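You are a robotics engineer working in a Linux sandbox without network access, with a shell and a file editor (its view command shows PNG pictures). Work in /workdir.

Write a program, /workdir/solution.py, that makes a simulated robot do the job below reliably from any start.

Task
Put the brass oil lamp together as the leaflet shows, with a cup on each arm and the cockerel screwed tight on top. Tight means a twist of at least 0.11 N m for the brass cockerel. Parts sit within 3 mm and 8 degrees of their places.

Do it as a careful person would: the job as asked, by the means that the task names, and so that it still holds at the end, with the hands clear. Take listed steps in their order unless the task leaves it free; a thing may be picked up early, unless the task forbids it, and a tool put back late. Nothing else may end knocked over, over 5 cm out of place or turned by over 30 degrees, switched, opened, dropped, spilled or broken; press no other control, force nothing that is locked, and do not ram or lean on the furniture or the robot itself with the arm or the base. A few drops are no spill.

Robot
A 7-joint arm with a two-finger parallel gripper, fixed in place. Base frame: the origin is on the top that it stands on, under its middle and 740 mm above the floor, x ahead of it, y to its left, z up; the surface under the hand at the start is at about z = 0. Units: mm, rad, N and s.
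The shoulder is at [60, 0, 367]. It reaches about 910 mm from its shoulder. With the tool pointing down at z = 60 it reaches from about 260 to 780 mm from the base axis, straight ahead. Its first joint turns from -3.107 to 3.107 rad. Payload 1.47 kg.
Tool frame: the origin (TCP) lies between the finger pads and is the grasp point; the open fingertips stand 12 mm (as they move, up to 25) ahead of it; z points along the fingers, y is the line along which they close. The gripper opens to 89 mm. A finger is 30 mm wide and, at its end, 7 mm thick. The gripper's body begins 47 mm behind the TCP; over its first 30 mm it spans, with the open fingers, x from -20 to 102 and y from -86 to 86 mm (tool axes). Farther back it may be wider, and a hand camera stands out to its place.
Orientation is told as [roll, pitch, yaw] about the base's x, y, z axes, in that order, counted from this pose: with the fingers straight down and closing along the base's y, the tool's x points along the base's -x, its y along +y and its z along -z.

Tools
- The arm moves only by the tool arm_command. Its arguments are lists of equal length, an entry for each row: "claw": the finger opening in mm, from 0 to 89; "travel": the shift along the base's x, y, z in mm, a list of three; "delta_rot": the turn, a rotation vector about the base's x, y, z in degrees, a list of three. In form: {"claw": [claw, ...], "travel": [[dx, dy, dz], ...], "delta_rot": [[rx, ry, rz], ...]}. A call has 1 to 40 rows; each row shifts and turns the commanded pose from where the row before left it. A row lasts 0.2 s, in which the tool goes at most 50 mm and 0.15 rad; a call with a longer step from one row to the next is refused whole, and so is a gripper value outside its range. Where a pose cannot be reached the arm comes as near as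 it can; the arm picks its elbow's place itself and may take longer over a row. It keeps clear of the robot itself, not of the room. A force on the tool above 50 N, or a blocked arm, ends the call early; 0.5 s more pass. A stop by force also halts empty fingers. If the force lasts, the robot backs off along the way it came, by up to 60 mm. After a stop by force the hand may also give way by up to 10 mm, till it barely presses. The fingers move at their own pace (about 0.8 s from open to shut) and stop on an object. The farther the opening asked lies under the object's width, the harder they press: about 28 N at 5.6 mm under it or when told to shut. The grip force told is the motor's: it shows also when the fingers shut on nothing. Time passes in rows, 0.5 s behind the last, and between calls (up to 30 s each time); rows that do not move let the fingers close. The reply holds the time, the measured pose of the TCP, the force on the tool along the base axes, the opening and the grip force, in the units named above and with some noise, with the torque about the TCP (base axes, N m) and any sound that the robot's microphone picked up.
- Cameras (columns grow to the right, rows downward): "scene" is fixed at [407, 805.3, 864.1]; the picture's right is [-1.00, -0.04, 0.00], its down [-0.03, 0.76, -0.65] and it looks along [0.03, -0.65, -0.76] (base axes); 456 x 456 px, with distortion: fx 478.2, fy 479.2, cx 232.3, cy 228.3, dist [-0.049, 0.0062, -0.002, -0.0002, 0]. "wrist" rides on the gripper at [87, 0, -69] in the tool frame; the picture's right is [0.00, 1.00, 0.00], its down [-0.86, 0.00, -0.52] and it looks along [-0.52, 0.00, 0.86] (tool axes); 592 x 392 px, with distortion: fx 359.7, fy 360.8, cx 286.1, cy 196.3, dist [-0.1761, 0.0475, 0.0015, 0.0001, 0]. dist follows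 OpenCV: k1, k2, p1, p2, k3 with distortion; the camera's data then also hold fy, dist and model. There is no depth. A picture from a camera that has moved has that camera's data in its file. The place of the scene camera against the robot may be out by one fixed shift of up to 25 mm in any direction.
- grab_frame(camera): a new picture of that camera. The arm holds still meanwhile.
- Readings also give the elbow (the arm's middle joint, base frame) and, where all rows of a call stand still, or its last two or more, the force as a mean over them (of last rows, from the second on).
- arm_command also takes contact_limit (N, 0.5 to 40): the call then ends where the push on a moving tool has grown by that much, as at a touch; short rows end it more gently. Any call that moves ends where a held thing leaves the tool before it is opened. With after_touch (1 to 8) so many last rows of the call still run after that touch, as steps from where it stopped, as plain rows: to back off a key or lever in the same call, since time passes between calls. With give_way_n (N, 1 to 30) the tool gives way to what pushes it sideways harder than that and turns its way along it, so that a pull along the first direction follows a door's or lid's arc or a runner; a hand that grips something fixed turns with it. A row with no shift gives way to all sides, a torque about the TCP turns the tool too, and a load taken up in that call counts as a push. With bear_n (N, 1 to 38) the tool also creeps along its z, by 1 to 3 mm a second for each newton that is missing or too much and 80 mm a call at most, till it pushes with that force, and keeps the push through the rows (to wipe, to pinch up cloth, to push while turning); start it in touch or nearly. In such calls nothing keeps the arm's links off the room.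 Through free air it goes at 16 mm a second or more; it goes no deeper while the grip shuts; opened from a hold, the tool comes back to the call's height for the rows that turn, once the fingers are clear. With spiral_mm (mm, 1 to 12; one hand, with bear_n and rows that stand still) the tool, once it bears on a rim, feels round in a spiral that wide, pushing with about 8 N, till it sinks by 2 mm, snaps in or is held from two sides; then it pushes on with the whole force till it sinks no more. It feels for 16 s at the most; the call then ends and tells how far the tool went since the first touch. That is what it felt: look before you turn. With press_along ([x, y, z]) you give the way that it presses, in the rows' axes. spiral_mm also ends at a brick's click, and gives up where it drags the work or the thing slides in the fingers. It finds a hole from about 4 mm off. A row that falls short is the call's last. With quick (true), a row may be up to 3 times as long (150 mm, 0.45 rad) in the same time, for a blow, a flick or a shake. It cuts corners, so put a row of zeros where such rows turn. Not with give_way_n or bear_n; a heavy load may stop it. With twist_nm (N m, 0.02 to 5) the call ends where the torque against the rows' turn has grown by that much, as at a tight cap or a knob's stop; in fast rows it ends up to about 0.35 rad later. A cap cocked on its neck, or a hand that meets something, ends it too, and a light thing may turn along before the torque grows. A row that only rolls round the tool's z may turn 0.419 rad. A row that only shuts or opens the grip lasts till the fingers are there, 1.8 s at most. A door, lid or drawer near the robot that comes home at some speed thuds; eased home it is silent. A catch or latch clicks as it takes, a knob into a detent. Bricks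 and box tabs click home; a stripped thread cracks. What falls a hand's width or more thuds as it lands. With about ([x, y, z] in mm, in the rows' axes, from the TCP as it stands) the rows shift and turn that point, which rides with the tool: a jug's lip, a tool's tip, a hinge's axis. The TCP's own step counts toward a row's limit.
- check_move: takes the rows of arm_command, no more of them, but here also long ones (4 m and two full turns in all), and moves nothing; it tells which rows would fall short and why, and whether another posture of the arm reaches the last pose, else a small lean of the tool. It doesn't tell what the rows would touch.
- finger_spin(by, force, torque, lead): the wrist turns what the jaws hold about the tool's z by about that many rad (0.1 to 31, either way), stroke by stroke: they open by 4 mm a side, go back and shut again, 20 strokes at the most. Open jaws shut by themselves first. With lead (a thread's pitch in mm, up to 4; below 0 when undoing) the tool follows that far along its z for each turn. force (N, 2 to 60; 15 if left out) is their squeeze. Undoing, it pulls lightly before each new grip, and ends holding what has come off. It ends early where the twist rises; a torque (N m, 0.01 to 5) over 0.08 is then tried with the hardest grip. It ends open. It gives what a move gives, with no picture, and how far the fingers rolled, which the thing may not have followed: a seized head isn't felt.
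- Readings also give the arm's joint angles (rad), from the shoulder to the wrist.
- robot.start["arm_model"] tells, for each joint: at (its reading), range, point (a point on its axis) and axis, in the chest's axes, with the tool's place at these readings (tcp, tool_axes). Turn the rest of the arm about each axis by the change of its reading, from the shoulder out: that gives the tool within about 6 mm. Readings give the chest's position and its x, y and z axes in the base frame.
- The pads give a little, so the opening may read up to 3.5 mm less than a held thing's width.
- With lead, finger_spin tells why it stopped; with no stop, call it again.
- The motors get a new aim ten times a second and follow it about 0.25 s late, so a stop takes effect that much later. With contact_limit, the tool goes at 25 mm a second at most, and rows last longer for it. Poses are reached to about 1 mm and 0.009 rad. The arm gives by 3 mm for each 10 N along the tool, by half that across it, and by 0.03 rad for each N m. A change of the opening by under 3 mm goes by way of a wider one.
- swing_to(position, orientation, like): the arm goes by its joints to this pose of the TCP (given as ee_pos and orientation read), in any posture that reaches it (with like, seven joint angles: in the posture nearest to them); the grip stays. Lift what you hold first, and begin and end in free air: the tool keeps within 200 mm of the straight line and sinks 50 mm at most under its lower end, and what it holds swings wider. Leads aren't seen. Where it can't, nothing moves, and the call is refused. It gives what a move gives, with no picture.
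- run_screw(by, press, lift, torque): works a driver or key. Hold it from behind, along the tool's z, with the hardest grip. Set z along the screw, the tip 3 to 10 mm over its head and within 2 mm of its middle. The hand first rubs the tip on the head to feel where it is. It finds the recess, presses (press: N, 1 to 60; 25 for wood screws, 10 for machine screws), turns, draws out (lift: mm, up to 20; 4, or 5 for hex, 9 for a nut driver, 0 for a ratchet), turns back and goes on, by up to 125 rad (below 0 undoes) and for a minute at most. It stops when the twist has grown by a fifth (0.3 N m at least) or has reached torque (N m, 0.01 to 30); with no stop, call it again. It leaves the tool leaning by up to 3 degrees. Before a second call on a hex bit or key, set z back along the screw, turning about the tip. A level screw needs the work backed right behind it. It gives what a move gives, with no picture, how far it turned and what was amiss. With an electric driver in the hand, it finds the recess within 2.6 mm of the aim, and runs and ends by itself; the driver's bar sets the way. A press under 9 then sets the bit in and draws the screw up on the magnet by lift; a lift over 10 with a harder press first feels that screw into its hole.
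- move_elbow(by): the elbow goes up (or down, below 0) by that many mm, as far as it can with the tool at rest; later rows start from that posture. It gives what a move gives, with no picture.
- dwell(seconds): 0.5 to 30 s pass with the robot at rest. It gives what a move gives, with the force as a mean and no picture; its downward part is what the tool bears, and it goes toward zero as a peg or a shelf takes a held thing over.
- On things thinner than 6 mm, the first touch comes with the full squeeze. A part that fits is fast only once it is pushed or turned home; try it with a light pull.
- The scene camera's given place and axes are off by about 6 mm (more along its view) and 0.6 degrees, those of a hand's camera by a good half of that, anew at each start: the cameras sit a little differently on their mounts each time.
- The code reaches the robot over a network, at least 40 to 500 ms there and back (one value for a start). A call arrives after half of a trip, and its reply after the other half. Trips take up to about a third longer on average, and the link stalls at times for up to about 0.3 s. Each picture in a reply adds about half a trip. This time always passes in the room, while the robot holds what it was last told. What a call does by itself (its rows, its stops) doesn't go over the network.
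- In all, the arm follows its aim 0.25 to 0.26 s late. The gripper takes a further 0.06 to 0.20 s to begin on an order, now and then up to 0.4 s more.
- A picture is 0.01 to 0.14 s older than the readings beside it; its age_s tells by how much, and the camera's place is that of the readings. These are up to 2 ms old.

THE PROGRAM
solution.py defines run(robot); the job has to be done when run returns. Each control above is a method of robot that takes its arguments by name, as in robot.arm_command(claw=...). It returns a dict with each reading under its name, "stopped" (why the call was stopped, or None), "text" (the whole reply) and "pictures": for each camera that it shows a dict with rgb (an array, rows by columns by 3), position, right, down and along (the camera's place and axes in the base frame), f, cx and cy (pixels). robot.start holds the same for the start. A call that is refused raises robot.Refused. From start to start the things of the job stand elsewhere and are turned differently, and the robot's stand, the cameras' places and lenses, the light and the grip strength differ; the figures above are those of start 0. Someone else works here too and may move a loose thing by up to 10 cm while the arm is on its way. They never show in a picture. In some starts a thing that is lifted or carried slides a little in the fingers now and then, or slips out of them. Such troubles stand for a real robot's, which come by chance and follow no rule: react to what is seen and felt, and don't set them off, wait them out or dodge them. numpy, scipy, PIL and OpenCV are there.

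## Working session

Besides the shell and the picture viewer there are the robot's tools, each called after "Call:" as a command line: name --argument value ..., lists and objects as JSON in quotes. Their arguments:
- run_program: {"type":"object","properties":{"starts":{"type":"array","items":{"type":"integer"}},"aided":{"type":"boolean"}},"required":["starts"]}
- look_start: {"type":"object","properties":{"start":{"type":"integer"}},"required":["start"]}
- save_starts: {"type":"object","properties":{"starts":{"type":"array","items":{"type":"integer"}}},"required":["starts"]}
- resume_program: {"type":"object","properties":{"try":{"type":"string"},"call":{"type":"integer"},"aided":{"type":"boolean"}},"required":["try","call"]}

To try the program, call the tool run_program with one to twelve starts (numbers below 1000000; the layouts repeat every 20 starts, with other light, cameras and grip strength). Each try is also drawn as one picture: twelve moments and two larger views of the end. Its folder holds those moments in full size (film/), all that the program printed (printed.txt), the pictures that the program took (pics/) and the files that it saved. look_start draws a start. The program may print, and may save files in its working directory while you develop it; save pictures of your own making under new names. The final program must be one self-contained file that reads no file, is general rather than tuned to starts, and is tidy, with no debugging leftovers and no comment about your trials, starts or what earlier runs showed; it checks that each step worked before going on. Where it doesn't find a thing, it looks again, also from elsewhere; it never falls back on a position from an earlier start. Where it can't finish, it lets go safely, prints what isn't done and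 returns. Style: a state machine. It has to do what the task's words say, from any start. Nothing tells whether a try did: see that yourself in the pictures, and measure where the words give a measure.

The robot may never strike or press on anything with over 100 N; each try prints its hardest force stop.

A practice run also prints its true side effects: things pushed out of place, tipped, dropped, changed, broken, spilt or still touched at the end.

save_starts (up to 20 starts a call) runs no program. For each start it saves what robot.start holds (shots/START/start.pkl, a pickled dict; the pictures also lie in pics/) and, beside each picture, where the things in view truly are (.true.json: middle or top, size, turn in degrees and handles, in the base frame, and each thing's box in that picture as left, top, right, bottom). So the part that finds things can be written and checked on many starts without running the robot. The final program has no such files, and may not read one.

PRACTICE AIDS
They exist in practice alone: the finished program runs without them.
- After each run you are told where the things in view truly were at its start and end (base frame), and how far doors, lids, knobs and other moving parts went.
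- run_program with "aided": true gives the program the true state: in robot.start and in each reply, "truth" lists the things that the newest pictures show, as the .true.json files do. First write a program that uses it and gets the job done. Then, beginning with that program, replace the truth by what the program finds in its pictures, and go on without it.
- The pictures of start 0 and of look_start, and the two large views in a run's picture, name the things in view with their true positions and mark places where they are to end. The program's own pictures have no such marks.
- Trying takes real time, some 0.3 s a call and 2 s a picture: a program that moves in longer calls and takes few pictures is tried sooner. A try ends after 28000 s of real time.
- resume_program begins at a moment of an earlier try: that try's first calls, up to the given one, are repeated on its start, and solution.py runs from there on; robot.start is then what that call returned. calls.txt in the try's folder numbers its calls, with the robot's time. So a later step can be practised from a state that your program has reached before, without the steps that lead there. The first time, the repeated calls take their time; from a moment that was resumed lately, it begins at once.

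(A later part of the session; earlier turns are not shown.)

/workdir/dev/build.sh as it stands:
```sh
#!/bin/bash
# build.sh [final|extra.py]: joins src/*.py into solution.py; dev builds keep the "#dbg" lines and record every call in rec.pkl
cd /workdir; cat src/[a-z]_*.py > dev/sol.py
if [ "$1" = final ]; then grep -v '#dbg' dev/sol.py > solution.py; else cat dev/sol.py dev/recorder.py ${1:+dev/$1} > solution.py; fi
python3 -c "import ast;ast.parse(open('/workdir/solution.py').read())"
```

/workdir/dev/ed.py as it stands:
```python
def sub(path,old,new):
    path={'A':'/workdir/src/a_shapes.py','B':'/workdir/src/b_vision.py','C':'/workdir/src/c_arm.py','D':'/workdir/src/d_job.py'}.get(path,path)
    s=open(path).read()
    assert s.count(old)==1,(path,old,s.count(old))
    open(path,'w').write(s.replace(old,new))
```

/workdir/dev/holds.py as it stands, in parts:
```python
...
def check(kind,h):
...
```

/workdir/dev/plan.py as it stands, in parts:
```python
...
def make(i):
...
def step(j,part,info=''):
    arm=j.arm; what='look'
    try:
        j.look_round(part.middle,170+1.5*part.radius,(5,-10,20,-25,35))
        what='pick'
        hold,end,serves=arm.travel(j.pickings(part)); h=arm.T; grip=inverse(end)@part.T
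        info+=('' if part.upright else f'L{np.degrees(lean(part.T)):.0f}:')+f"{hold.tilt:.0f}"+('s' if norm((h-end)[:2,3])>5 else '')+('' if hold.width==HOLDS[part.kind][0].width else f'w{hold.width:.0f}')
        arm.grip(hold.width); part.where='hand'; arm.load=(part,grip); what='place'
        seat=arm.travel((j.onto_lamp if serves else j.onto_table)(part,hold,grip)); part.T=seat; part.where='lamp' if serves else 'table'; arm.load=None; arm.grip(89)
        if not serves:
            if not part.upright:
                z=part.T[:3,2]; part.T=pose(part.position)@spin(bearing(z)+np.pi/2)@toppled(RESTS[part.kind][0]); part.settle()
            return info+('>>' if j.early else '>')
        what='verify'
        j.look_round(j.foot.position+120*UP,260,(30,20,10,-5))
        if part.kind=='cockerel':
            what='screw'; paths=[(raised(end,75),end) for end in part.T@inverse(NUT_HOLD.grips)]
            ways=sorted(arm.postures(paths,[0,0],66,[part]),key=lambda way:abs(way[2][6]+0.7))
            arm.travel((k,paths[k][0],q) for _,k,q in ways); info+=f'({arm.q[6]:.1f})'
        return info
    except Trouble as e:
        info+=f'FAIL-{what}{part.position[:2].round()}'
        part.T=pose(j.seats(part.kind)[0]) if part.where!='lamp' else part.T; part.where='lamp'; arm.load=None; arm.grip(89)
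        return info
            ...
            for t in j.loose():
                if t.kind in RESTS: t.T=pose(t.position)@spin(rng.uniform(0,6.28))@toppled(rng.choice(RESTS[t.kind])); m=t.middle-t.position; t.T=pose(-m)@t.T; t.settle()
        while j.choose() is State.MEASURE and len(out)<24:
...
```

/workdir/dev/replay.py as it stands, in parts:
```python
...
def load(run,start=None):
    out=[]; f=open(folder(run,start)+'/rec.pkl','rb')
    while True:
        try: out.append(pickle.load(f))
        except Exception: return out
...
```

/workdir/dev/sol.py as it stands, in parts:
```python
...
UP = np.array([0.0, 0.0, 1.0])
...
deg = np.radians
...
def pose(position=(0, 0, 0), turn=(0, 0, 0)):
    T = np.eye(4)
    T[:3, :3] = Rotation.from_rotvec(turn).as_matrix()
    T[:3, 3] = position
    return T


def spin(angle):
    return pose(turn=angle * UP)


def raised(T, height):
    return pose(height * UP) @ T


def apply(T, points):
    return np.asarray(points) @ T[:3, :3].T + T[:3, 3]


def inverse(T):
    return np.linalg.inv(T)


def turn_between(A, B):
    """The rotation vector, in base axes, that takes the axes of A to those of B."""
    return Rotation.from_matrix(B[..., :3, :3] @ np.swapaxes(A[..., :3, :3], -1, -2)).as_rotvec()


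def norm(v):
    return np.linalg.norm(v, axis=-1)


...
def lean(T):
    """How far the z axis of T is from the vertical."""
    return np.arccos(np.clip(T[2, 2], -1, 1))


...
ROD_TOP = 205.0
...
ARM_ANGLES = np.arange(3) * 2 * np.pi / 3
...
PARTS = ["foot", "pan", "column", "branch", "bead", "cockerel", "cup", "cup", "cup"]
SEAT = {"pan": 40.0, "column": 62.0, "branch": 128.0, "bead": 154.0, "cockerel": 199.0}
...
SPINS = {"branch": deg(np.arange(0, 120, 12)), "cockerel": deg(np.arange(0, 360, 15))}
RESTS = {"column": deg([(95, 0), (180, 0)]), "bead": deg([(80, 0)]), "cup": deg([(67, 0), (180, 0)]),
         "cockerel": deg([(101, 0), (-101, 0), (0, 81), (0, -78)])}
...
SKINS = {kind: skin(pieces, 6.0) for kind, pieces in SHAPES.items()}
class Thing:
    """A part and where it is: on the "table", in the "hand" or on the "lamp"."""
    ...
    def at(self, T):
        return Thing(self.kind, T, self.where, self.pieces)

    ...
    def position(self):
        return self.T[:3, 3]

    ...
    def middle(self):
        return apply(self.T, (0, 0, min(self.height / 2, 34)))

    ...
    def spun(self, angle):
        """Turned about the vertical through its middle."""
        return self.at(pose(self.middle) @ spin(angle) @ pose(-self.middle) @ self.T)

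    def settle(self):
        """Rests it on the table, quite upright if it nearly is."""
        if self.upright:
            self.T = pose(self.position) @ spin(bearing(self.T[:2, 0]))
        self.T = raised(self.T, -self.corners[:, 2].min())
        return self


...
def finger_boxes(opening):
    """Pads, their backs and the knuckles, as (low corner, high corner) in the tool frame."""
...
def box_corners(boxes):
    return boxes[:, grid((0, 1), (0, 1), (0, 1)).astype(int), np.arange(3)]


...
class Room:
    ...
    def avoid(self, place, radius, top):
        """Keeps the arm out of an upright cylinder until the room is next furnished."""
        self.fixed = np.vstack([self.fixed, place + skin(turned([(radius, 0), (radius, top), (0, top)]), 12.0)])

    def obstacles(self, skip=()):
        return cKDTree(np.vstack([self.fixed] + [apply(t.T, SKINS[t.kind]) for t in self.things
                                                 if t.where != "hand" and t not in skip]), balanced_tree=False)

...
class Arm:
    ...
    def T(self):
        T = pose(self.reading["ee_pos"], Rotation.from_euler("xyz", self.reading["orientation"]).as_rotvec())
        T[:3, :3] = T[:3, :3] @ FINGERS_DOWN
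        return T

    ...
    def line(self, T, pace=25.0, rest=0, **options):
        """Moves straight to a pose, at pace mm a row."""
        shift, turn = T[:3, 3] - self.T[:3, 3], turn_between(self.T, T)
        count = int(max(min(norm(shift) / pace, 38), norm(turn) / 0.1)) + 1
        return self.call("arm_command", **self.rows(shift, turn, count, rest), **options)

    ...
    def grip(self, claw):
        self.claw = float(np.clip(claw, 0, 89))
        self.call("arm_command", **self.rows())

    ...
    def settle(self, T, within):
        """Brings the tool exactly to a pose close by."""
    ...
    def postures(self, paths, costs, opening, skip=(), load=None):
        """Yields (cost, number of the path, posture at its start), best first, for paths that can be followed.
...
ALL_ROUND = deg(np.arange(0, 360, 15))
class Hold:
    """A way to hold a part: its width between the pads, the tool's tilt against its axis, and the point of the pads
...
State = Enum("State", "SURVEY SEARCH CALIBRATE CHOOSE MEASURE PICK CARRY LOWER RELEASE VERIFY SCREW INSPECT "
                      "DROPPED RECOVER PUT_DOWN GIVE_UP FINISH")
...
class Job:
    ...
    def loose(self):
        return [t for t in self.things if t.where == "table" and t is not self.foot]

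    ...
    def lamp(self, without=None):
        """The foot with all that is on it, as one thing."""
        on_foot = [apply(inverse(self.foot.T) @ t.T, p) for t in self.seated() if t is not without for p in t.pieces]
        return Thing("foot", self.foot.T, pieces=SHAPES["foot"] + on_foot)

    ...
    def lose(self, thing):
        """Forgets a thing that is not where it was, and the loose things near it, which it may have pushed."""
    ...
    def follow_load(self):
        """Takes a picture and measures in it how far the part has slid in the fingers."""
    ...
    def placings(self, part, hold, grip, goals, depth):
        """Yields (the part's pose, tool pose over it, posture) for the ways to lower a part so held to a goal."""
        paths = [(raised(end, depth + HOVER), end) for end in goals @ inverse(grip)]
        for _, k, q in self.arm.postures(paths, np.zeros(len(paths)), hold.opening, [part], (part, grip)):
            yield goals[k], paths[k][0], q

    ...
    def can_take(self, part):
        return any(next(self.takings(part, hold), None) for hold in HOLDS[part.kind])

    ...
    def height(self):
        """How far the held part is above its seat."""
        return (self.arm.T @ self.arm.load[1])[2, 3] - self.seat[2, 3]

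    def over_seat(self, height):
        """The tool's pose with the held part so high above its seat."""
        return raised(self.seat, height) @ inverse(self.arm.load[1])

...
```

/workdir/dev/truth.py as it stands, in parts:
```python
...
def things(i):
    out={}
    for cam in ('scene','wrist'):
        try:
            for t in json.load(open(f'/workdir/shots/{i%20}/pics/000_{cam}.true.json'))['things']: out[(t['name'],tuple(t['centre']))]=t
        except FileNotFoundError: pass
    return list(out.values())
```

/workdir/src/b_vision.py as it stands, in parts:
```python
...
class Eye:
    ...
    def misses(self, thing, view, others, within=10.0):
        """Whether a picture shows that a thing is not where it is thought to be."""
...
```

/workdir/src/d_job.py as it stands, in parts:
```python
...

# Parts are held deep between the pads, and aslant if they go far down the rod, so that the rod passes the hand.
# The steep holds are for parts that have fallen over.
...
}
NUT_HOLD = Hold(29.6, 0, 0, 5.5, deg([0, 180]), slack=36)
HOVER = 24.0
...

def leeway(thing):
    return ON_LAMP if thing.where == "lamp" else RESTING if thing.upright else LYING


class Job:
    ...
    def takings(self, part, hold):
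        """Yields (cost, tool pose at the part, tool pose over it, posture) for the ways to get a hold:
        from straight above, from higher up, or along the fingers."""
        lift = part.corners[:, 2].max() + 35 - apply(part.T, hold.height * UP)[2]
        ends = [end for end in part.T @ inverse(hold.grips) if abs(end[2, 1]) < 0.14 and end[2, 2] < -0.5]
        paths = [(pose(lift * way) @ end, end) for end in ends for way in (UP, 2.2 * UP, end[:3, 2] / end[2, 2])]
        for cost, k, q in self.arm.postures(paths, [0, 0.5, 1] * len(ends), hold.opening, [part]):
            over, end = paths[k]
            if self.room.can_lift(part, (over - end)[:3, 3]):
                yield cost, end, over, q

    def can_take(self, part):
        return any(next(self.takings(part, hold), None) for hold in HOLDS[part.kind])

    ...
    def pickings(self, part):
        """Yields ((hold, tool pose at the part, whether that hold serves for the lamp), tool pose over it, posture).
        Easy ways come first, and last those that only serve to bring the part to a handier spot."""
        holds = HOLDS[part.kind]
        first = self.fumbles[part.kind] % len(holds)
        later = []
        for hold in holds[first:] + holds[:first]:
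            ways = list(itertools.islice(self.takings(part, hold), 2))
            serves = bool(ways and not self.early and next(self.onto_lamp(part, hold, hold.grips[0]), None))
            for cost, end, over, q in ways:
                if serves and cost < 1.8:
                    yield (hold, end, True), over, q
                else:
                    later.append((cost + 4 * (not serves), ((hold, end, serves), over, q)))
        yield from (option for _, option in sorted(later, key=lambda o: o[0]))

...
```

```bash
cd /workdir/dev && python3 - <<'E'
from ed import sub
sub('D','''        (35, 16.2, 11.3, 0), (-35, -16.2, 11.3, np.pi), (35, 5.2, 17, np.pi), (-35, -5.2, 17, 0), (0, 8, 8, 0),
        (0, -8, 8, np.pi))],''','''        (28, 15.8, 8.8, 0), (35, 16.2, 11.3, 0), (-28, -15.8, 8.8, np.pi), (35, 5.2, 17, np.pi), (-35, -5.2, 17, 0),
        (0, 12, 8, 0), (0, -12, 8, np.pi))],''')
sub('D',"+ [Hold(38, t, 0, 21, back=8) for t in (-55, -70, -85, 70, -145)],","+ [Hold(38, t, 0, 21, back=8 + (abs(t) == 70) + 4 * (abs(t) == 85), slack=slack)\n       for slack in (20, 7) for t in (-70, -85, -55, 70, -145)],")
# putting down
sub('D','''        """The ways to stand a part on the table, and after them those to lay it down."""
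        spots = self.spots(part)[:12]
        for angle, k in itertools.product(deg([0, 100, -100]), range(0, len(spots), 4)):
            rest = part.at(pose(turn=angle * grip[1, :3])).settle()
            goals = [pose(spot - rest.middle * [1, 1, 0]) @ rest.spun(a).T for spot in spots[k:k + 4] for a in ALL_ROUND]
            yield from itertools.islice(self.placings(part, hold, grip, goals, 15), 4)
''','''        """The ways to stand a part on the table, and after them those to lay it down."""
        spots = self.spots(part)[:12]
        for angle in deg([0, 100, -100, 50, -50]):
            rest = part.at(pose(turn=angle * grip[1, :3])).settle()
            tips = apply(rest.T @ inverse(grip), box_corners(finger_boxes(hold.width)))[..., 2].min()
            rest.T = raised(rest.T, np.clip(4 - tips, 0, 12))
            for few in (spots[:4], spots[4:]):
                goals = [pose(spot - rest.middle * [1, 1, 0]) @ rest.spun(a).T for spot in few for a in ALL_ROUND]
                yield from itertools.islice(self.placings(part, hold, grip, goals, 15), 4)
''')
sub('D',"arm.line(self.over_seat(-6), pace=1.5, contact_limit=4)","arm.line(self.over_seat(-25), pace=1.5, contact_limit=4)")
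sub('D','''        if not self.eye.misses(self.lamp(), self.follow_load(), self.loose() + [self.part]):
            return State.LOWER
        self.room.avoid(self.foot.position, 170, ROD_TOP)
        self.lose(self.foot)
        return State.PUT_DOWN
''','''        if self.eye.misses(self.lamp(), self.follow_load(), self.loose() + [self.part]):
            self.room.avoid(self.foot.position, 170, ROD_TOP)
            self.lose(self.foot)
            return State.PUT_DOWN
        return State.LOWER if self.likeness.is_telling(self.arm.load[1]) else State.PUT_DOWN
''')
sub('B','''    def slide(self, view):
        """The part's move''','''    def is_telling(self, grip):
        """Whether a grip that was measured can be trusted: a part seen end on does not show how it has slid."""
        return not self.end_on or norm((grip - self.grip)[:3, 3]) < 2 and norm(turn_between(grip, self.grip)) < deg(3)

    def slide(self, view):
        """The part's move''')
sub('B','''        self.grip, self.turns = inverse(view.tool) @ thing.T, thing.kind in SPINS
''','''        self.grip, self.turns = inverse(view.tool) @ thing.T, thing.kind in SPINS
        sight = thing.middle - view.T[:3, 3]
        self.end_on = abs(sight @ thing.T[:3, 2]) > 0.92 * norm(sight)
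''')
sub('D','''                if self.height() < before - 2:
                    self.seat[:2, 3] = (arm.T @ arm.load[1])[:2, 3]
''','''                place = (arm.T @ arm.load[1])[:2, 3]
                if norm(place - self.seat[:2, 3]) > 8:
                    return False
                if self.height() < before - 2:
                    self.seat[:2, 3] = place
''')
sub('D','''    def cut_off_by(self, part):''','''    def in_the_way_of(self, part):
        """If a part cannot be taken, the nearest loose part that can."""
        if self.can_take(part):
            return None
        near = sorted(self.loose(), key=lambda t: norm(t.middle - part.middle))[1:]
        return next((t for t in near if norm(t.middle - part.middle) < 160 and self.can_take(t)), None)

    def cut_off_by(self, part):''')
sub('D','''"""Takes the leaflet's next step, but first moves any part that this step would put out of reach."""''','''"""Takes the leaflet's next step, but first moves any part that is in its way or that it would cut off."""''')
sub('D',"self.part = self.cut_off_by(waiting[0]) or waiting[0]","self.part = self.in_the_way_of(waiting[0]) or self.cut_off_by(waiting[0]) or waiting[0]")
E
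./build.sh; export OMP_NUM_THREADS=1 OPENBLAS_NUM_THREADS=1; python3 holds.py | grep 'branch\|column   w 38' | cut -c1-200; sed -i 's/part.T=pose(part.position)@spin(bearing(z)+np.pi\/2)@toppled(RESTS\[part.kind\]\[0\])/part.T=pose(part.position)@spin(bearing(z)+np.pi\/2)@pose(turn=(*RESTS[part.kind][0],0))/; s/@toppled(rng.choice(RESTS\[t.kind\]))/@pose(turn=(*rng.choice(RESTS[t.kind]),0))/' plan.py
cat > mc.py <<'E'
# Monte Carlo: a part falls near where it stood, at the stage when it is due; can it be taken?
from plan import *
kind=sys.argv[1]; res=Counter()
for i in eval(sys.argv[2]):
    j=make(i%20); rng=np.random.default_rng(i); j.eye.calibrated=j.tight=True
    for t in j.loose():
        if PARTS.index(t.kind)<PARTS.index(kind): t.where='lamp'; t.T=pose(j.foot.position+SEAT[t.kind]*UP)
    part=[t for t in j.loose() if t.kind==kind][rng.integers(3) if kind=='cup' else 0]; home=part.position.copy(); out=[]
    for _ in range(int(sys.argv[3])):
        for _ in range(100):
            r=RESTS[kind][0 if kind!='cockerel' else rng.integers(4)]
            part.T=pose(home+np.r_[rng.normal(0,45,2),0])@spin(rng.uniform(0,6.28))@pose(turn=(*r,0)); part.settle()
            ob=j.room.obstacles([part])
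            if ob.query(apply(part.T,SKINS[kind]))[0].min()>3 and (j.room.leaflet is None or apply(inverse(j.room.leaflet),part.middle)[1]<-25): break
        if j.can_take(part): r='ok'
        else:
            known=list(j.things); r='stuck'
            for n in range(2):
                o=j.in_the_way_of(part)
                if o is None: break
                j.things.remove(o)
                if j.can_take(part): r=f'move{n+1}'; break
            j.things[:]=known
            if r=='stuck': r+=f' foot {norm((part.middle-j.foot.position)[:2]):.0f} r {norm(part.middle[:2]):.0f} at {part.middle[:2].round()}'+('' if j.room.leaflet is None else f' leaf {apply(inverse(j.room.leaflet),part.middle)[1]:.0f}')
        res[r.split()[0]]+=1
        if r.startswith('stuck'): print(i,r,flush=True)
print(kind,res)
E
(timeout 560 python3 mc.py column 'range(20)' 6 > /tmp/mc1.txt 2>&1 &) ; timeout 560 python3 mc.py cup 'range(20)' 5; cat /tmp/mc1.txt
```

```text
column   w 38.0 t -70 h 21.0 | slide 18.5 shut gap 99.0 open gap 10.0 body 37.1 | low finger   3.8 open   4.8 body   3.6 rod 36.5 | rest [95.  0.] tilt 25 low 4.4 48 
column   w 38.0 t -85 h 21.0 | slide 16.5 shut gap 99.0 open gap 10.0 body 36.5 | low finger   5.0 open   5.3 body -24.5 rod 50.7 | rest [95.  0.] tilt 10 low 4.5 72 
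column   w 38.0 t -55 h 21.0 | slide 18.0 shut gap 99.0 open gap 10.0 body 27.8 | low finger   4.1 open   5.8 body  33.3 rod  7.4 | rest [95.  0.] tilt 40 low 3.1 16 
column   w 38.0 t  70 h 21.0 | slide 18.5 shut gap 99.0 open gap 10.0 body 37.1 | low finger   3.8 open   4.8 body -50.7 rod 47.4 | rest [95.  0.] tilt -25 low 4.4 66 
column   w 38.0 t-145 h 21.0 | slide 33.5 shut gap 99.0 open gap 10.0 body 32.6 | low finger -31.3 open -33.7 body -256.4 rod 39.6 | rest [95.  0.] tilt -50 low 2.3 41 | rest [180.   0.] tilt 35 low 2
column   w 38.0 t -70 h 21.0 | slide 18.5 shut gap 99.0 open gap  3.5 body 37.1 | low finger   3.8 open   4.1 body   3.6 rod 36.5 | rest [95.  0.] tilt 25 low 4.4 48 
column   w 38.0 t -85 h 21.0 | slide 16.5 shut gap 99.0 open gap  3.5 body 36.5 | low finger   5.0 open   5.1 body -24.5 rod 50.7 | rest [95.  0.] tilt 10 low 4.5 70 
column   w 38.0 t -55 h 21.0 | slide 18.0 shut gap 99.0 open gap  3.5 body 27.8 | low finger   4.1 open   4.6 body  33.3 rod  7.4 | rest [95.  0.] tilt 40 low 3.1 16 
column   w 38.0 t  70 h 21.0 | slide 18.5 shut gap 99.0 open gap  3.5 body 37.1 | low finger   3.8 open   4.1 body -50.7 rod 47.4 | rest [95.  0.] tilt -25 low 4.4 66 
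column   w 38.0 t-145 h 21.0 | slide 33.5 shut gap 99.0 open gap  3.5 body 32.6 | low finger -31.3 open -31.9 body -256.4 rod 39.6 | rest [95.  0.] tilt -50 low 2.3 41 | rest [180.   0.] tilt 35 low 2
branch   w 27.4 t  28 h  8.8 | slide 16.0 shut gap  2.0 open gap  4.1 body 45.7 | low finger   9.2 open  11.0 body  47.8 rod 10.4 
branch   w 27.4 t  35 h 11.3 | slide 13.0 shut gap  2.7 open gap  4.3 body 46.9 | low finger  12.0 open  13.7 body  36.0 rod 16.7 
branch   w 27.4 t -28 h  8.8 | slide 16.0 shut gap  2.0 open gap  4.1 body 45.7 | low finger   9.2 open  11.0 body  69.4 rod 10.4 
branch   w 27.4 t  35 h 17.0 | slide 11.5 shut gap  2.1 open gap  5.4 body 44.4 | low finger  11.4 open  13.1 body  35.4 rod 21.6 
branch   w 27.4 t -35 h 17.0 | slide 11.5 shut gap  2.1 open gap  5.4 body 44.4 | low finger  11.4 open  13.1 body  65.8 rod 21.6 
branch   w 27.4 t   0 h  8.0 | slide 17.5 shut gap  1.3 open gap  5.6 body 46.8 | low finger   8.0 open  10.0 body  74.0 rod  1.7 
branch   w 27.4 t   0 h  8.0 | slide 17.5 shut gap  1.3 open gap  5.6 body 46.8 | low finger   8.0 open  10.0 body  74.0 rod  1.7 
0 stuck foot 251 r 450 at [313. 323.] leaf -417
1 stuck foot 399 r 758 at [681. 332.] leaf -174
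2 stuck foot 508 r 835 at [ 760. -346.] leaf -102
2 stuck foot 587 r 911 at [ 870. -268.] leaf -179
2 stuck foot 556 r 883 at [ 825. -314.] leaf -134
3 stuck foot 422 r 97 at [92. 30.] leaf -343
3 stuck foot 355 r 197 at [197.   4.] leaf -239
3 stuck foot 297 r 192 at [181. -65.] leaf -255
4 stuck foot 441 r 854 at [735. 436.] leaf -234
4 stuck foot 362 r 803 at [737. 318.] leaf -147
4 stuck foot 470 r 882 at [752. 460.] leaf -239
4 stuck foot 389 r 833 at [769. 318.] leaf -125
5 stuck foot 351 r 788 at [708. 347.] leaf -184
5 stuck foot 457 r 893 at [812. 373.] leaf -127
5 stuck foot 398 r 832 at [771. 314.] leaf -116
6 stuck foot 149 r 472 at [427. 200.] leaf -242
7 stuck foot 409 r 850 at [802. 282.] leaf -33
7 stuck foot 489 r 931 at [860. 359.] leaf -38
7 stuck foot 411 r 853 at [775. 355.] leaf -101
7 stuck foot 379 r 821 at [751. 333.] leaf -105
7 stuck foot 377 r 817 at [777. 251.] leaf -32
8 stuck foot 363 r 771 at [685. 354.] leaf -232
8 stuck foot 512 r 920 at [825. 407.] leaf -172
8 stuck foot 496 r 898 at [832. 339.] leaf -119
8 stuck foot 519 r 920 at [858. 332.] leaf -96
9 stuck foot 152 r 573 at [252. 515.] leaf -201
11 stuck foot 123 r 487 at [419. 249.] leaf -302
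13 stuck foot 434 r 779 at [612. 482.]
13 stuck foot 489 r 913 at [784. 467.]
13 stuck foot 428 r 865 at [762. 408.]
13 stuck foot 498 r 914 at [776. 483.]
14 stuck foot 141 r 508 at [458. 219.] leaf -259
16 stuck foot 314 r 111 at [  26. -108.] leaf -381
16 stuck foot 292 r 146 at [  23. -145.] leaf -385
17 stuck foot 297 r 769 at [750. 171.] leaf -27
17 stuck foot 256 r 721 at [699. 175.] leaf -64
17 stuck foot 368 r 832 at [800. 226.] leaf -32
18 stuck foot 102 r 714 at [ 692. -174.] leaf -221
18 stuck foot 190 r 782 at [ 772. -130.] leaf -274
18 stuck foot 99 r 702 at [ 685. -156.] leaf -239
18 stuck foot 137 r 742 at [ 725. -157.] leaf -242
19 stuck foot 489 r 226 at [-36. 223.] leaf -203
19 stuck foot 532 r 317 at [-84. 306.] leaf -118
19 stuck foot 548 r 403 at [-91. 392.] leaf -31
19 stuck foot 566 r 281 at [-117.  256.] leaf -167
cup Counter({'ok': 53, 'stuck': 45, 'move1': 2})
3 stuck foot 260 r 236 at [  65. -227.] leaf -370
4 stuck foot 121 r 375 at [375.   6.] leaf -174
4 stuck foot 186 r 273 at [270.  40.] leaf -271
13 stuck foot 173 r 355 at [355.  -7.]
```

```bash
cd /workdir/dev && cat /tmp/mc1.txt | tail -12; python3 - <<'E'
from ed import sub
old=open('/workdir/src/d_job.py').read()
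a=old.index("# Parts are held deep between the pads"); b=old.index("NUT_HOLD = ")
new='''def fallen_holds(kind, width, height, headings=ALL_ROUND, slack=20.0):
    """Holds across a part that lies on the table: as deep as the table allows, then some for a tight spot."""
    rest = Thing(kind, pose(turn=(*RESTS[kind][0], 0))).settle()
    room = apply(rest.T, height * UP)[2] - 4
    return [Hold(width, side * np.degrees(lean(rest.T) + t), 0, height, headings,
                 min((room - 15 * abs(np.sin(t))) / np.cos(t), 14) - less, slack - 3 * less)
            for less in (0, 4) for t in deg([-25, -10, -40, 10, 30, 50]) for side in (-1, 1)]


# Parts are held deep between the pads, and aslant if they go far down the rod, so that the rod passes the hand.
HOLDS = {
    "pan": [Hold(26, t, 12 * np.sign(t), 7.5) for t in (40, 38, -40, 20, 0, -20)],
    "column": [Hold(28, t, t / 5, 45) for t in (40, 37, -40, 20, 0, -20, -55)],
    "branch": [Hold(27.4, t, x, height, ARM_ANGLES + turn) for t, x, height, turn in (
        (28, 15.8, 8.8, 0), (35, 16.2, 11.3, 0), (-28, -15.8, 8.8, np.pi), (35, 5.2, 17, np.pi), (-35, -5.2, 17, 0),
        (0, 12, 8, 0), (0, -12, 8, np.pi))],
    "bead": [Hold(32, t, 11 * np.tanh(t / 22), 5) for t in (15, 0, 30, -15, -30, -45)],
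    "cockerel": [Hold(10, t, t / 5, 30, deg([0, 180])) for t in (0, 20, -20, 35, -40, -55)]
    + [Hold(29.6, t, 11 * np.tanh(t / 22), 5, deg([18, -18, 162, 198])) for t in (0, 25, -25, -45)],
    "cup": [Hold(46, t, t / 5, 15) for t in (15, 0, 30, -15, -30, 40, -45, -55)],
}
FALLEN_HOLDS = {
    "column": fallen_holds("column", 38, 21),
    "bead": fallen_holds("bead", 33, 19),
    "cockerel": fallen_holds("cockerel", 29.6, 9, deg([90, -90]), slack=36)
    + [Hold(10, t, 0, 40, deg([0, 180]), back=12) for t in (-55, -70, 55, 70, -90, 90, -115, 115)],
    "cup": HOLDS["cup"][2:] + fallen_holds("cup", 46, 27) + [Hold(23.7, t, 10, 10) for t in (-145, -160)],
}
'''
open('/workdir/src/d_job.py','w').write(old[:a]+new+old[b:])
sub('D','''def leeway(thing):''','''def holds_for(thing):
    return (HOLDS if thing.upright else FALLEN_HOLDS)[thing.kind]


def leeway(thing):''')
sub('D',"for hold in HOLDS[part.kind])","for hold in holds_for(part))")
sub('D',"holds = HOLDS[part.kind]\n","holds = holds_for(part)\n")
sub('D','''        ends = [end for end in part.T @ inverse(hold.grips) if abs(end[2, 1]) < 0.14 and end[2, 2] < -0.5]
        paths = [(pose(lift * way) @ end, end) for end in ends for way in (UP, 2.2 * UP, end[:3, 2] / end[2, 2])]
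        for cost, k, q in self.arm.postures(paths, [0, 0.5, 1] * len(ends), hold.opening, [part]):
''','''        tips = box_corners(finger_boxes(hold.opening))
        ends = [end for end in part.T @ inverse(hold.grips)
                if abs(end[2, 1]) < 0.4 and end[2, 2] < -0.5 and apply(end, tips)[..., 2].min() > 2]
        paths = [(pose(lift * way) @ end, end) for end in ends for way in (UP, 2.2 * UP, end[:3, 2] / end[2, 2])]
        costs = [extra + 3 * abs(end[2, 1]) for end in ends for extra in (0, 0.5, 1)]
        for cost, k, q in self.arm.postures(paths, costs, hold.opening, [part]):
''')
E
./build.sh; export OMP_NUM_THREADS=1 OPENBLAS_NUM_THREADS=1; pkill -f mc.py; python3 - <<'E' | cut -c1-200
from holds import *
for k in FALLEN_HOLDS:
    for h in FALLEN_HOLDS[k][:24:3]: check(k,h)
E
```

```text
3 stuck foot 260 r 236 at [  65. -227.] leaf -370
4 stuck foot 121 r 375 at [375.   6.] leaf -174
4 stuck foot 186 r 273 at [270.  40.] leaf -271
13 stuck foot 173 r 355 at [355.  -7.]
17 stuck foot 125 r 606 at [600.  87.] leaf -67
19 stuck foot 95 r 571 at [522. 231.] leaf -214
column   w 38.0 t -70 h 21.0 | slide 18.5 shut gap 99.0 open gap 10.0 body 36.7 | low finger   3.7 open   4.7 body   3.5 rod 36.1 | rest [95.  0.] tilt 25 low 4.0 48 
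column   w 38.0 t  85 h 21.0 | slide 16.5 shut gap 99.0 open gap 10.0 body 36.0 | low finger   5.0 open   5.2 body -80.8 rod 50.3 | rest [95.  0.] tilt -10 low 4.0 71 
column   w 38.0 t-105 h 21.0 | slide 18.0 shut gap 99.0 open gap 10.0 body 35.1 | low finger  -5.3 open  -6.1 body -96.9 rod 47.5 | rest [95.  0.] tilt -10 low 4.0 71 
column   w 38.0 t 125 h 21.0 | slide 22.0 shut gap 99.0 open gap 10.0 body 33.7 | low finger -21.1 open -22.8 body -189.6 rod 44.5 | rest [95.  0.] tilt 30 low 4.0 38 | rest [180.   0.] tilt -55 low 2
column   w 38.0 t -70 h 21.0 | slide 17.0 shut gap 99.0 open gap  4.0 body 40.5 | low finger   5.0 open   5.4 body   4.9 rod 39.9 | rest [95.  0.] tilt 25 low 7.6 52 
column   w 38.0 t  85 h 21.0 | slide 16.5 shut gap 99.0 open gap  4.0 body 39.8 | low finger   5.3 open   5.4 body -80.5 rod 54.0 | rest [95.  0.] tilt -10 low 7.9 73 
column   w 38.0 t-105 h 21.0 | slide 18.0 shut gap 99.0 open gap  4.0 body 38.8 | low finger  -6.4 open  -6.6 body -97.9 rod 51.2 | rest [95.  0.] tilt -10 low 7.9 73 
column   w 38.0 t 125 h 21.0 | slide 22.0 shut gap 99.0 open gap  4.0 body 37.4 | low finger -23.4 open -24.0 body -191.9 rod 48.1 | rest [95.  0.] tilt 30 low 7.5 41 | rest [180.   0.] tilt -55 low 3
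bead     w 33.0 t -55 h 19.0 | slide 19.0 shut gap 99.0 open gap  9.5 body 37.7 | low finger   2.4 open   3.8 body  31.9 rod 41.7 | rest [80.  0.] tilt 25 low 4.0 48 
bead     w 33.0 t  70 h 19.0 | slide 19.5 shut gap 99.0 open gap  9.5 body 37.1 | low finger   1.2 open   2.1 body -53.1 rod 46.3 | rest [80.  0.] tilt -10 low 4.0 71 
bead     w 33.0 t -90 h 19.0 | slide 18.0 shut gap 99.0 open gap  9.5 body 38.8 | low finger   4.0 open   4.0 body -35.0 rod 52.0 | rest [80.  0.] tilt -10 low 4.0 71 
bead     w 33.0 t 110 h 19.0 | slide 19.5 shut gap 99.0 open gap  9.5 body 40.6 | low finger -13.1 open -14.0 body -125.5 rod 50.6 | rest [80.  0.] tilt 30 low 4.0 38 
bead     w 33.0 t -55 h 19.0 | slide 14.0 shut gap 99.0 open gap  3.5 body 41.5 | low finger   4.7 open   5.1 body  34.1 rod 45.1 | rest [80.  0.] tilt 25 low 7.6 52 
bead     w 33.0 t  70 h 19.0 | slide 19.5 shut gap 99.0 open gap  3.5 body 40.9 | low finger   2.6 open   2.9 body -51.8 rod 49.9 | rest [80.  0.] tilt -10 low 7.9 73 
bead     w 33.0 t -90 h 19.0 | slide 18.0 shut gap 99.0 open gap  3.5 body 42.7 | low finger   4.0 open   4.0 body -35.0 rod 55.8 | rest [80.  0.] tilt -10 low 7.9 73 
bead     w 33.0 t 110 h 19.0 | slide 19.5 shut gap 99.0 open gap  3.5 body 44.4 | low finger -14.5 open -14.8 body -126.8 rod 54.4 | rest [80.  0.] tilt 30 low 7.5 42 
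cockerel w 29.6 t -76 h  9.0 | slide 44.5 shut gap  9.2 open gap 18.0 body 44.1 | low finger  -7.1 open  -5.8 body -18.9 rod 56.8 | rest [101.   0.] tilt 25 low 4.0 49 | rest [-101.    0.] tilt 25 low
cockerel w 29.6 t  91 h  9.0 | slide 44.5 shut gap 11.0 open gap 18.0 body 41.6 | low finger  -6.7 open  -6.8 body -102.9 rod 52.5 | rest [101.   0.] tilt -10 low 4.0 73 | rest [-101.    0.] tilt -10 
cockerel w 29.6 t-111 h  9.0 | slide 44.5 shut gap  8.7 open gap 18.0 body 39.5 | low finger -22.9 open -24.8 body -139.4 rod 49.6 | rest [101.   0.] tilt -10 low 4.0 73 | rest [-101.    0.] tilt -10 
cockerel w 29.6 t 131 h  9.0 | slide 44.5 shut gap 11.5 open gap 18.0 body 43.6 | low finger -38.9 open -42.3 body -227.3 rod 51.2 | rest [101.   0.] tilt 30 low 4.0 38 | rest [-101.    0.] tilt 30 lo
cockerel w 29.6 t -76 h  9.0 | slide 44.5 shut gap  9.2 open gap 12.0 body 48.0 | low finger  -6.1 open  -5.4 body -18.0 rod 60.7 | rest [101.   0.] tilt 25 low 7.6 52 | rest [-101.    0.] tilt 25 low
cockerel w 29.6 t  91 h  9.0 | slide 44.5 shut gap 11.0 open gap 12.0 body 45.4 | low finger  -6.8 open  -6.8 body -103.0 rod 56.4 | rest [101.   0.] tilt -10 low 7.9 75 | rest [-101.    0.] tilt -10 
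cockerel w 29.6 t-111 h  9.0 | slide 44.5 shut gap 10.2 open gap 12.0 body 43.4 | low finger -24.3 open -25.3 body -140.8 rod 53.4 | rest [101.   0.] tilt -10 low 7.9 75 | rest [-101.    0.] tilt -10 
cockerel w 29.6 t 131 h  9.0 | slide 44.5 shut gap 14.6 open gap 12.0 body 47.5 | low finger -41.5 open -43.4 body -229.9 rod 55.0 | rest [101.   0.] tilt 30 low 7.5 42 | rest [-101.    0.] tilt 30 lo
cup      w 46.0 t  30 h 15.0 | slide 22.0 shut gap 99.0 open gap 10.0 body 39.7 | low finger  10.5 open  13.7 body  43.4 rod 67.5 | rest [67.  0.] tilt -37 low 4.2 55 
cup      w 46.0 t  40 h 15.0 | slide 23.0 shut gap 99.0 open gap 10.0 body 38.8 | low finger  10.5 open  13.3 body  22.4 rod 67.1 | rest [67.  0.] tilt -27 low 6.4 66 
cup      w 46.0 t -42 h 27.0 | slide 26.5 shut gap 99.0 open gap 10.0 body 35.4 | low finger   7.8 open  10.5 body  54.4 rod 63.9 | rest [67.  0.] tilt 25 low 4.0 47 
cup      w 46.0 t  57 h 27.0 | slide 27.0 shut gap 99.0 open gap 10.0 body 32.1 | low finger   6.8 open   8.8 body -18.1 rod 59.5 | rest [67.  0.] tilt -10 low 5.1 73 
cup      w 46.0 t -77 h 27.0 | slide 23.5 shut gap 99.0 open gap 10.0 body 31.3 | low finger   9.2 open  10.1 body  -5.0 rod 55.0 | rest [67.  0.] tilt -10 low 5.1 73 
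cup      w 46.0 t  97 h 27.0 | slide 22.5 shut gap 99.0 open gap 10.0 body 35.1 | low finger   7.0 open   6.5 body -95.1 rod 52.2 | rest [67.  0.] tilt 30 low 4.0 37 
cup      w 46.0 t -42 h 27.0 | slide 22.5 shut gap 99.0 open gap  4.0 body 39.3 | low finger  10.8 open  11.7 body  57.3 rod 67.6 | rest [67.  0.] tilt 25 low 7.6 51 
cup      w 46.0 t  57 h 27.0 | slide 24.5 shut gap 99.0 open gap  4.0 body 35.7 | low finger   9.0 open   9.6 body -15.9 rod 63.2 | rest [67.  0.] tilt -10 low 9.1 75 
```

```bash
cd /workdir/dev && python3 - <<'E'
from ed import sub
sub('D',"for angle in deg([0, 100, -100, 50, -50]):","for angle in deg([0, 80, -80, 105, -105, 40, -40]):")
E
./build.sh; export OMP_NUM_THREADS=1 OPENBLAS_NUM_THREADS=1; (timeout 560 python3 mc.py column 'range(20)' 6 > /tmp/mc1.txt 2>&1 &) ; time timeout 560 python3 mc.py cup 'range(20)' 5; cat /tmp/mc1.txt
```

```text
2 stuck foot 587 r 911 at [ 870. -268.] leaf -179
2 stuck foot 556 r 883 at [ 825. -314.] leaf -134
3 stuck foot 422 r 97 at [92. 30.] leaf -343
3 stuck foot 355 r 197 at [197.   4.] leaf -239
3 stuck foot 297 r 192 at [181. -65.] leaf -255
4 stuck foot 441 r 854 at [735. 436.] leaf -234
5 stuck foot 457 r 893 at [812. 373.] leaf -127
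7 stuck foot 409 r 850 at [802. 282.] leaf -33
7 stuck foot 489 r 931 at [860. 359.] leaf -38
7 stuck foot 411 r 853 at [775. 355.] leaf -101
8 stuck foot 512 r 920 at [825. 407.] leaf -172
8 stuck foot 496 r 898 at [832. 339.] leaf -119
8 stuck foot 519 r 920 at [858. 332.] leaf -96
13 stuck foot 489 r 913 at [784. 467.]
13 stuck foot 428 r 865 at [762. 408.]
13 stuck foot 498 r 914 at [776. 483.]
16 stuck foot 314 r 111 at [  26. -108.] leaf -381
16 stuck foot 292 r 146 at [  23. -145.] leaf -385
17 stuck foot 368 r 832 at [800. 226.] leaf -32
18 stuck foot 102 r 714 at [ 692. -174.] leaf -221
19 stuck foot 489 r 226 at [-36. 223.] leaf -203
cup Counter({'ok': 79, 'stuck': 21})
19 stuck foot 95 r 571 at [522. 231.] leaf -214
19 stuck foot 73 r 496 at [446. 218.] leaf -224
column Counter({'ok': 115, 'move1': 2, 'stuck': 2, 'move2': 1})
real	3m47.547s
user	3m44.032s
sys	0m1.561s
```

```bash
cd /workdir && dev/build.sh
```

```text
(no output)
```

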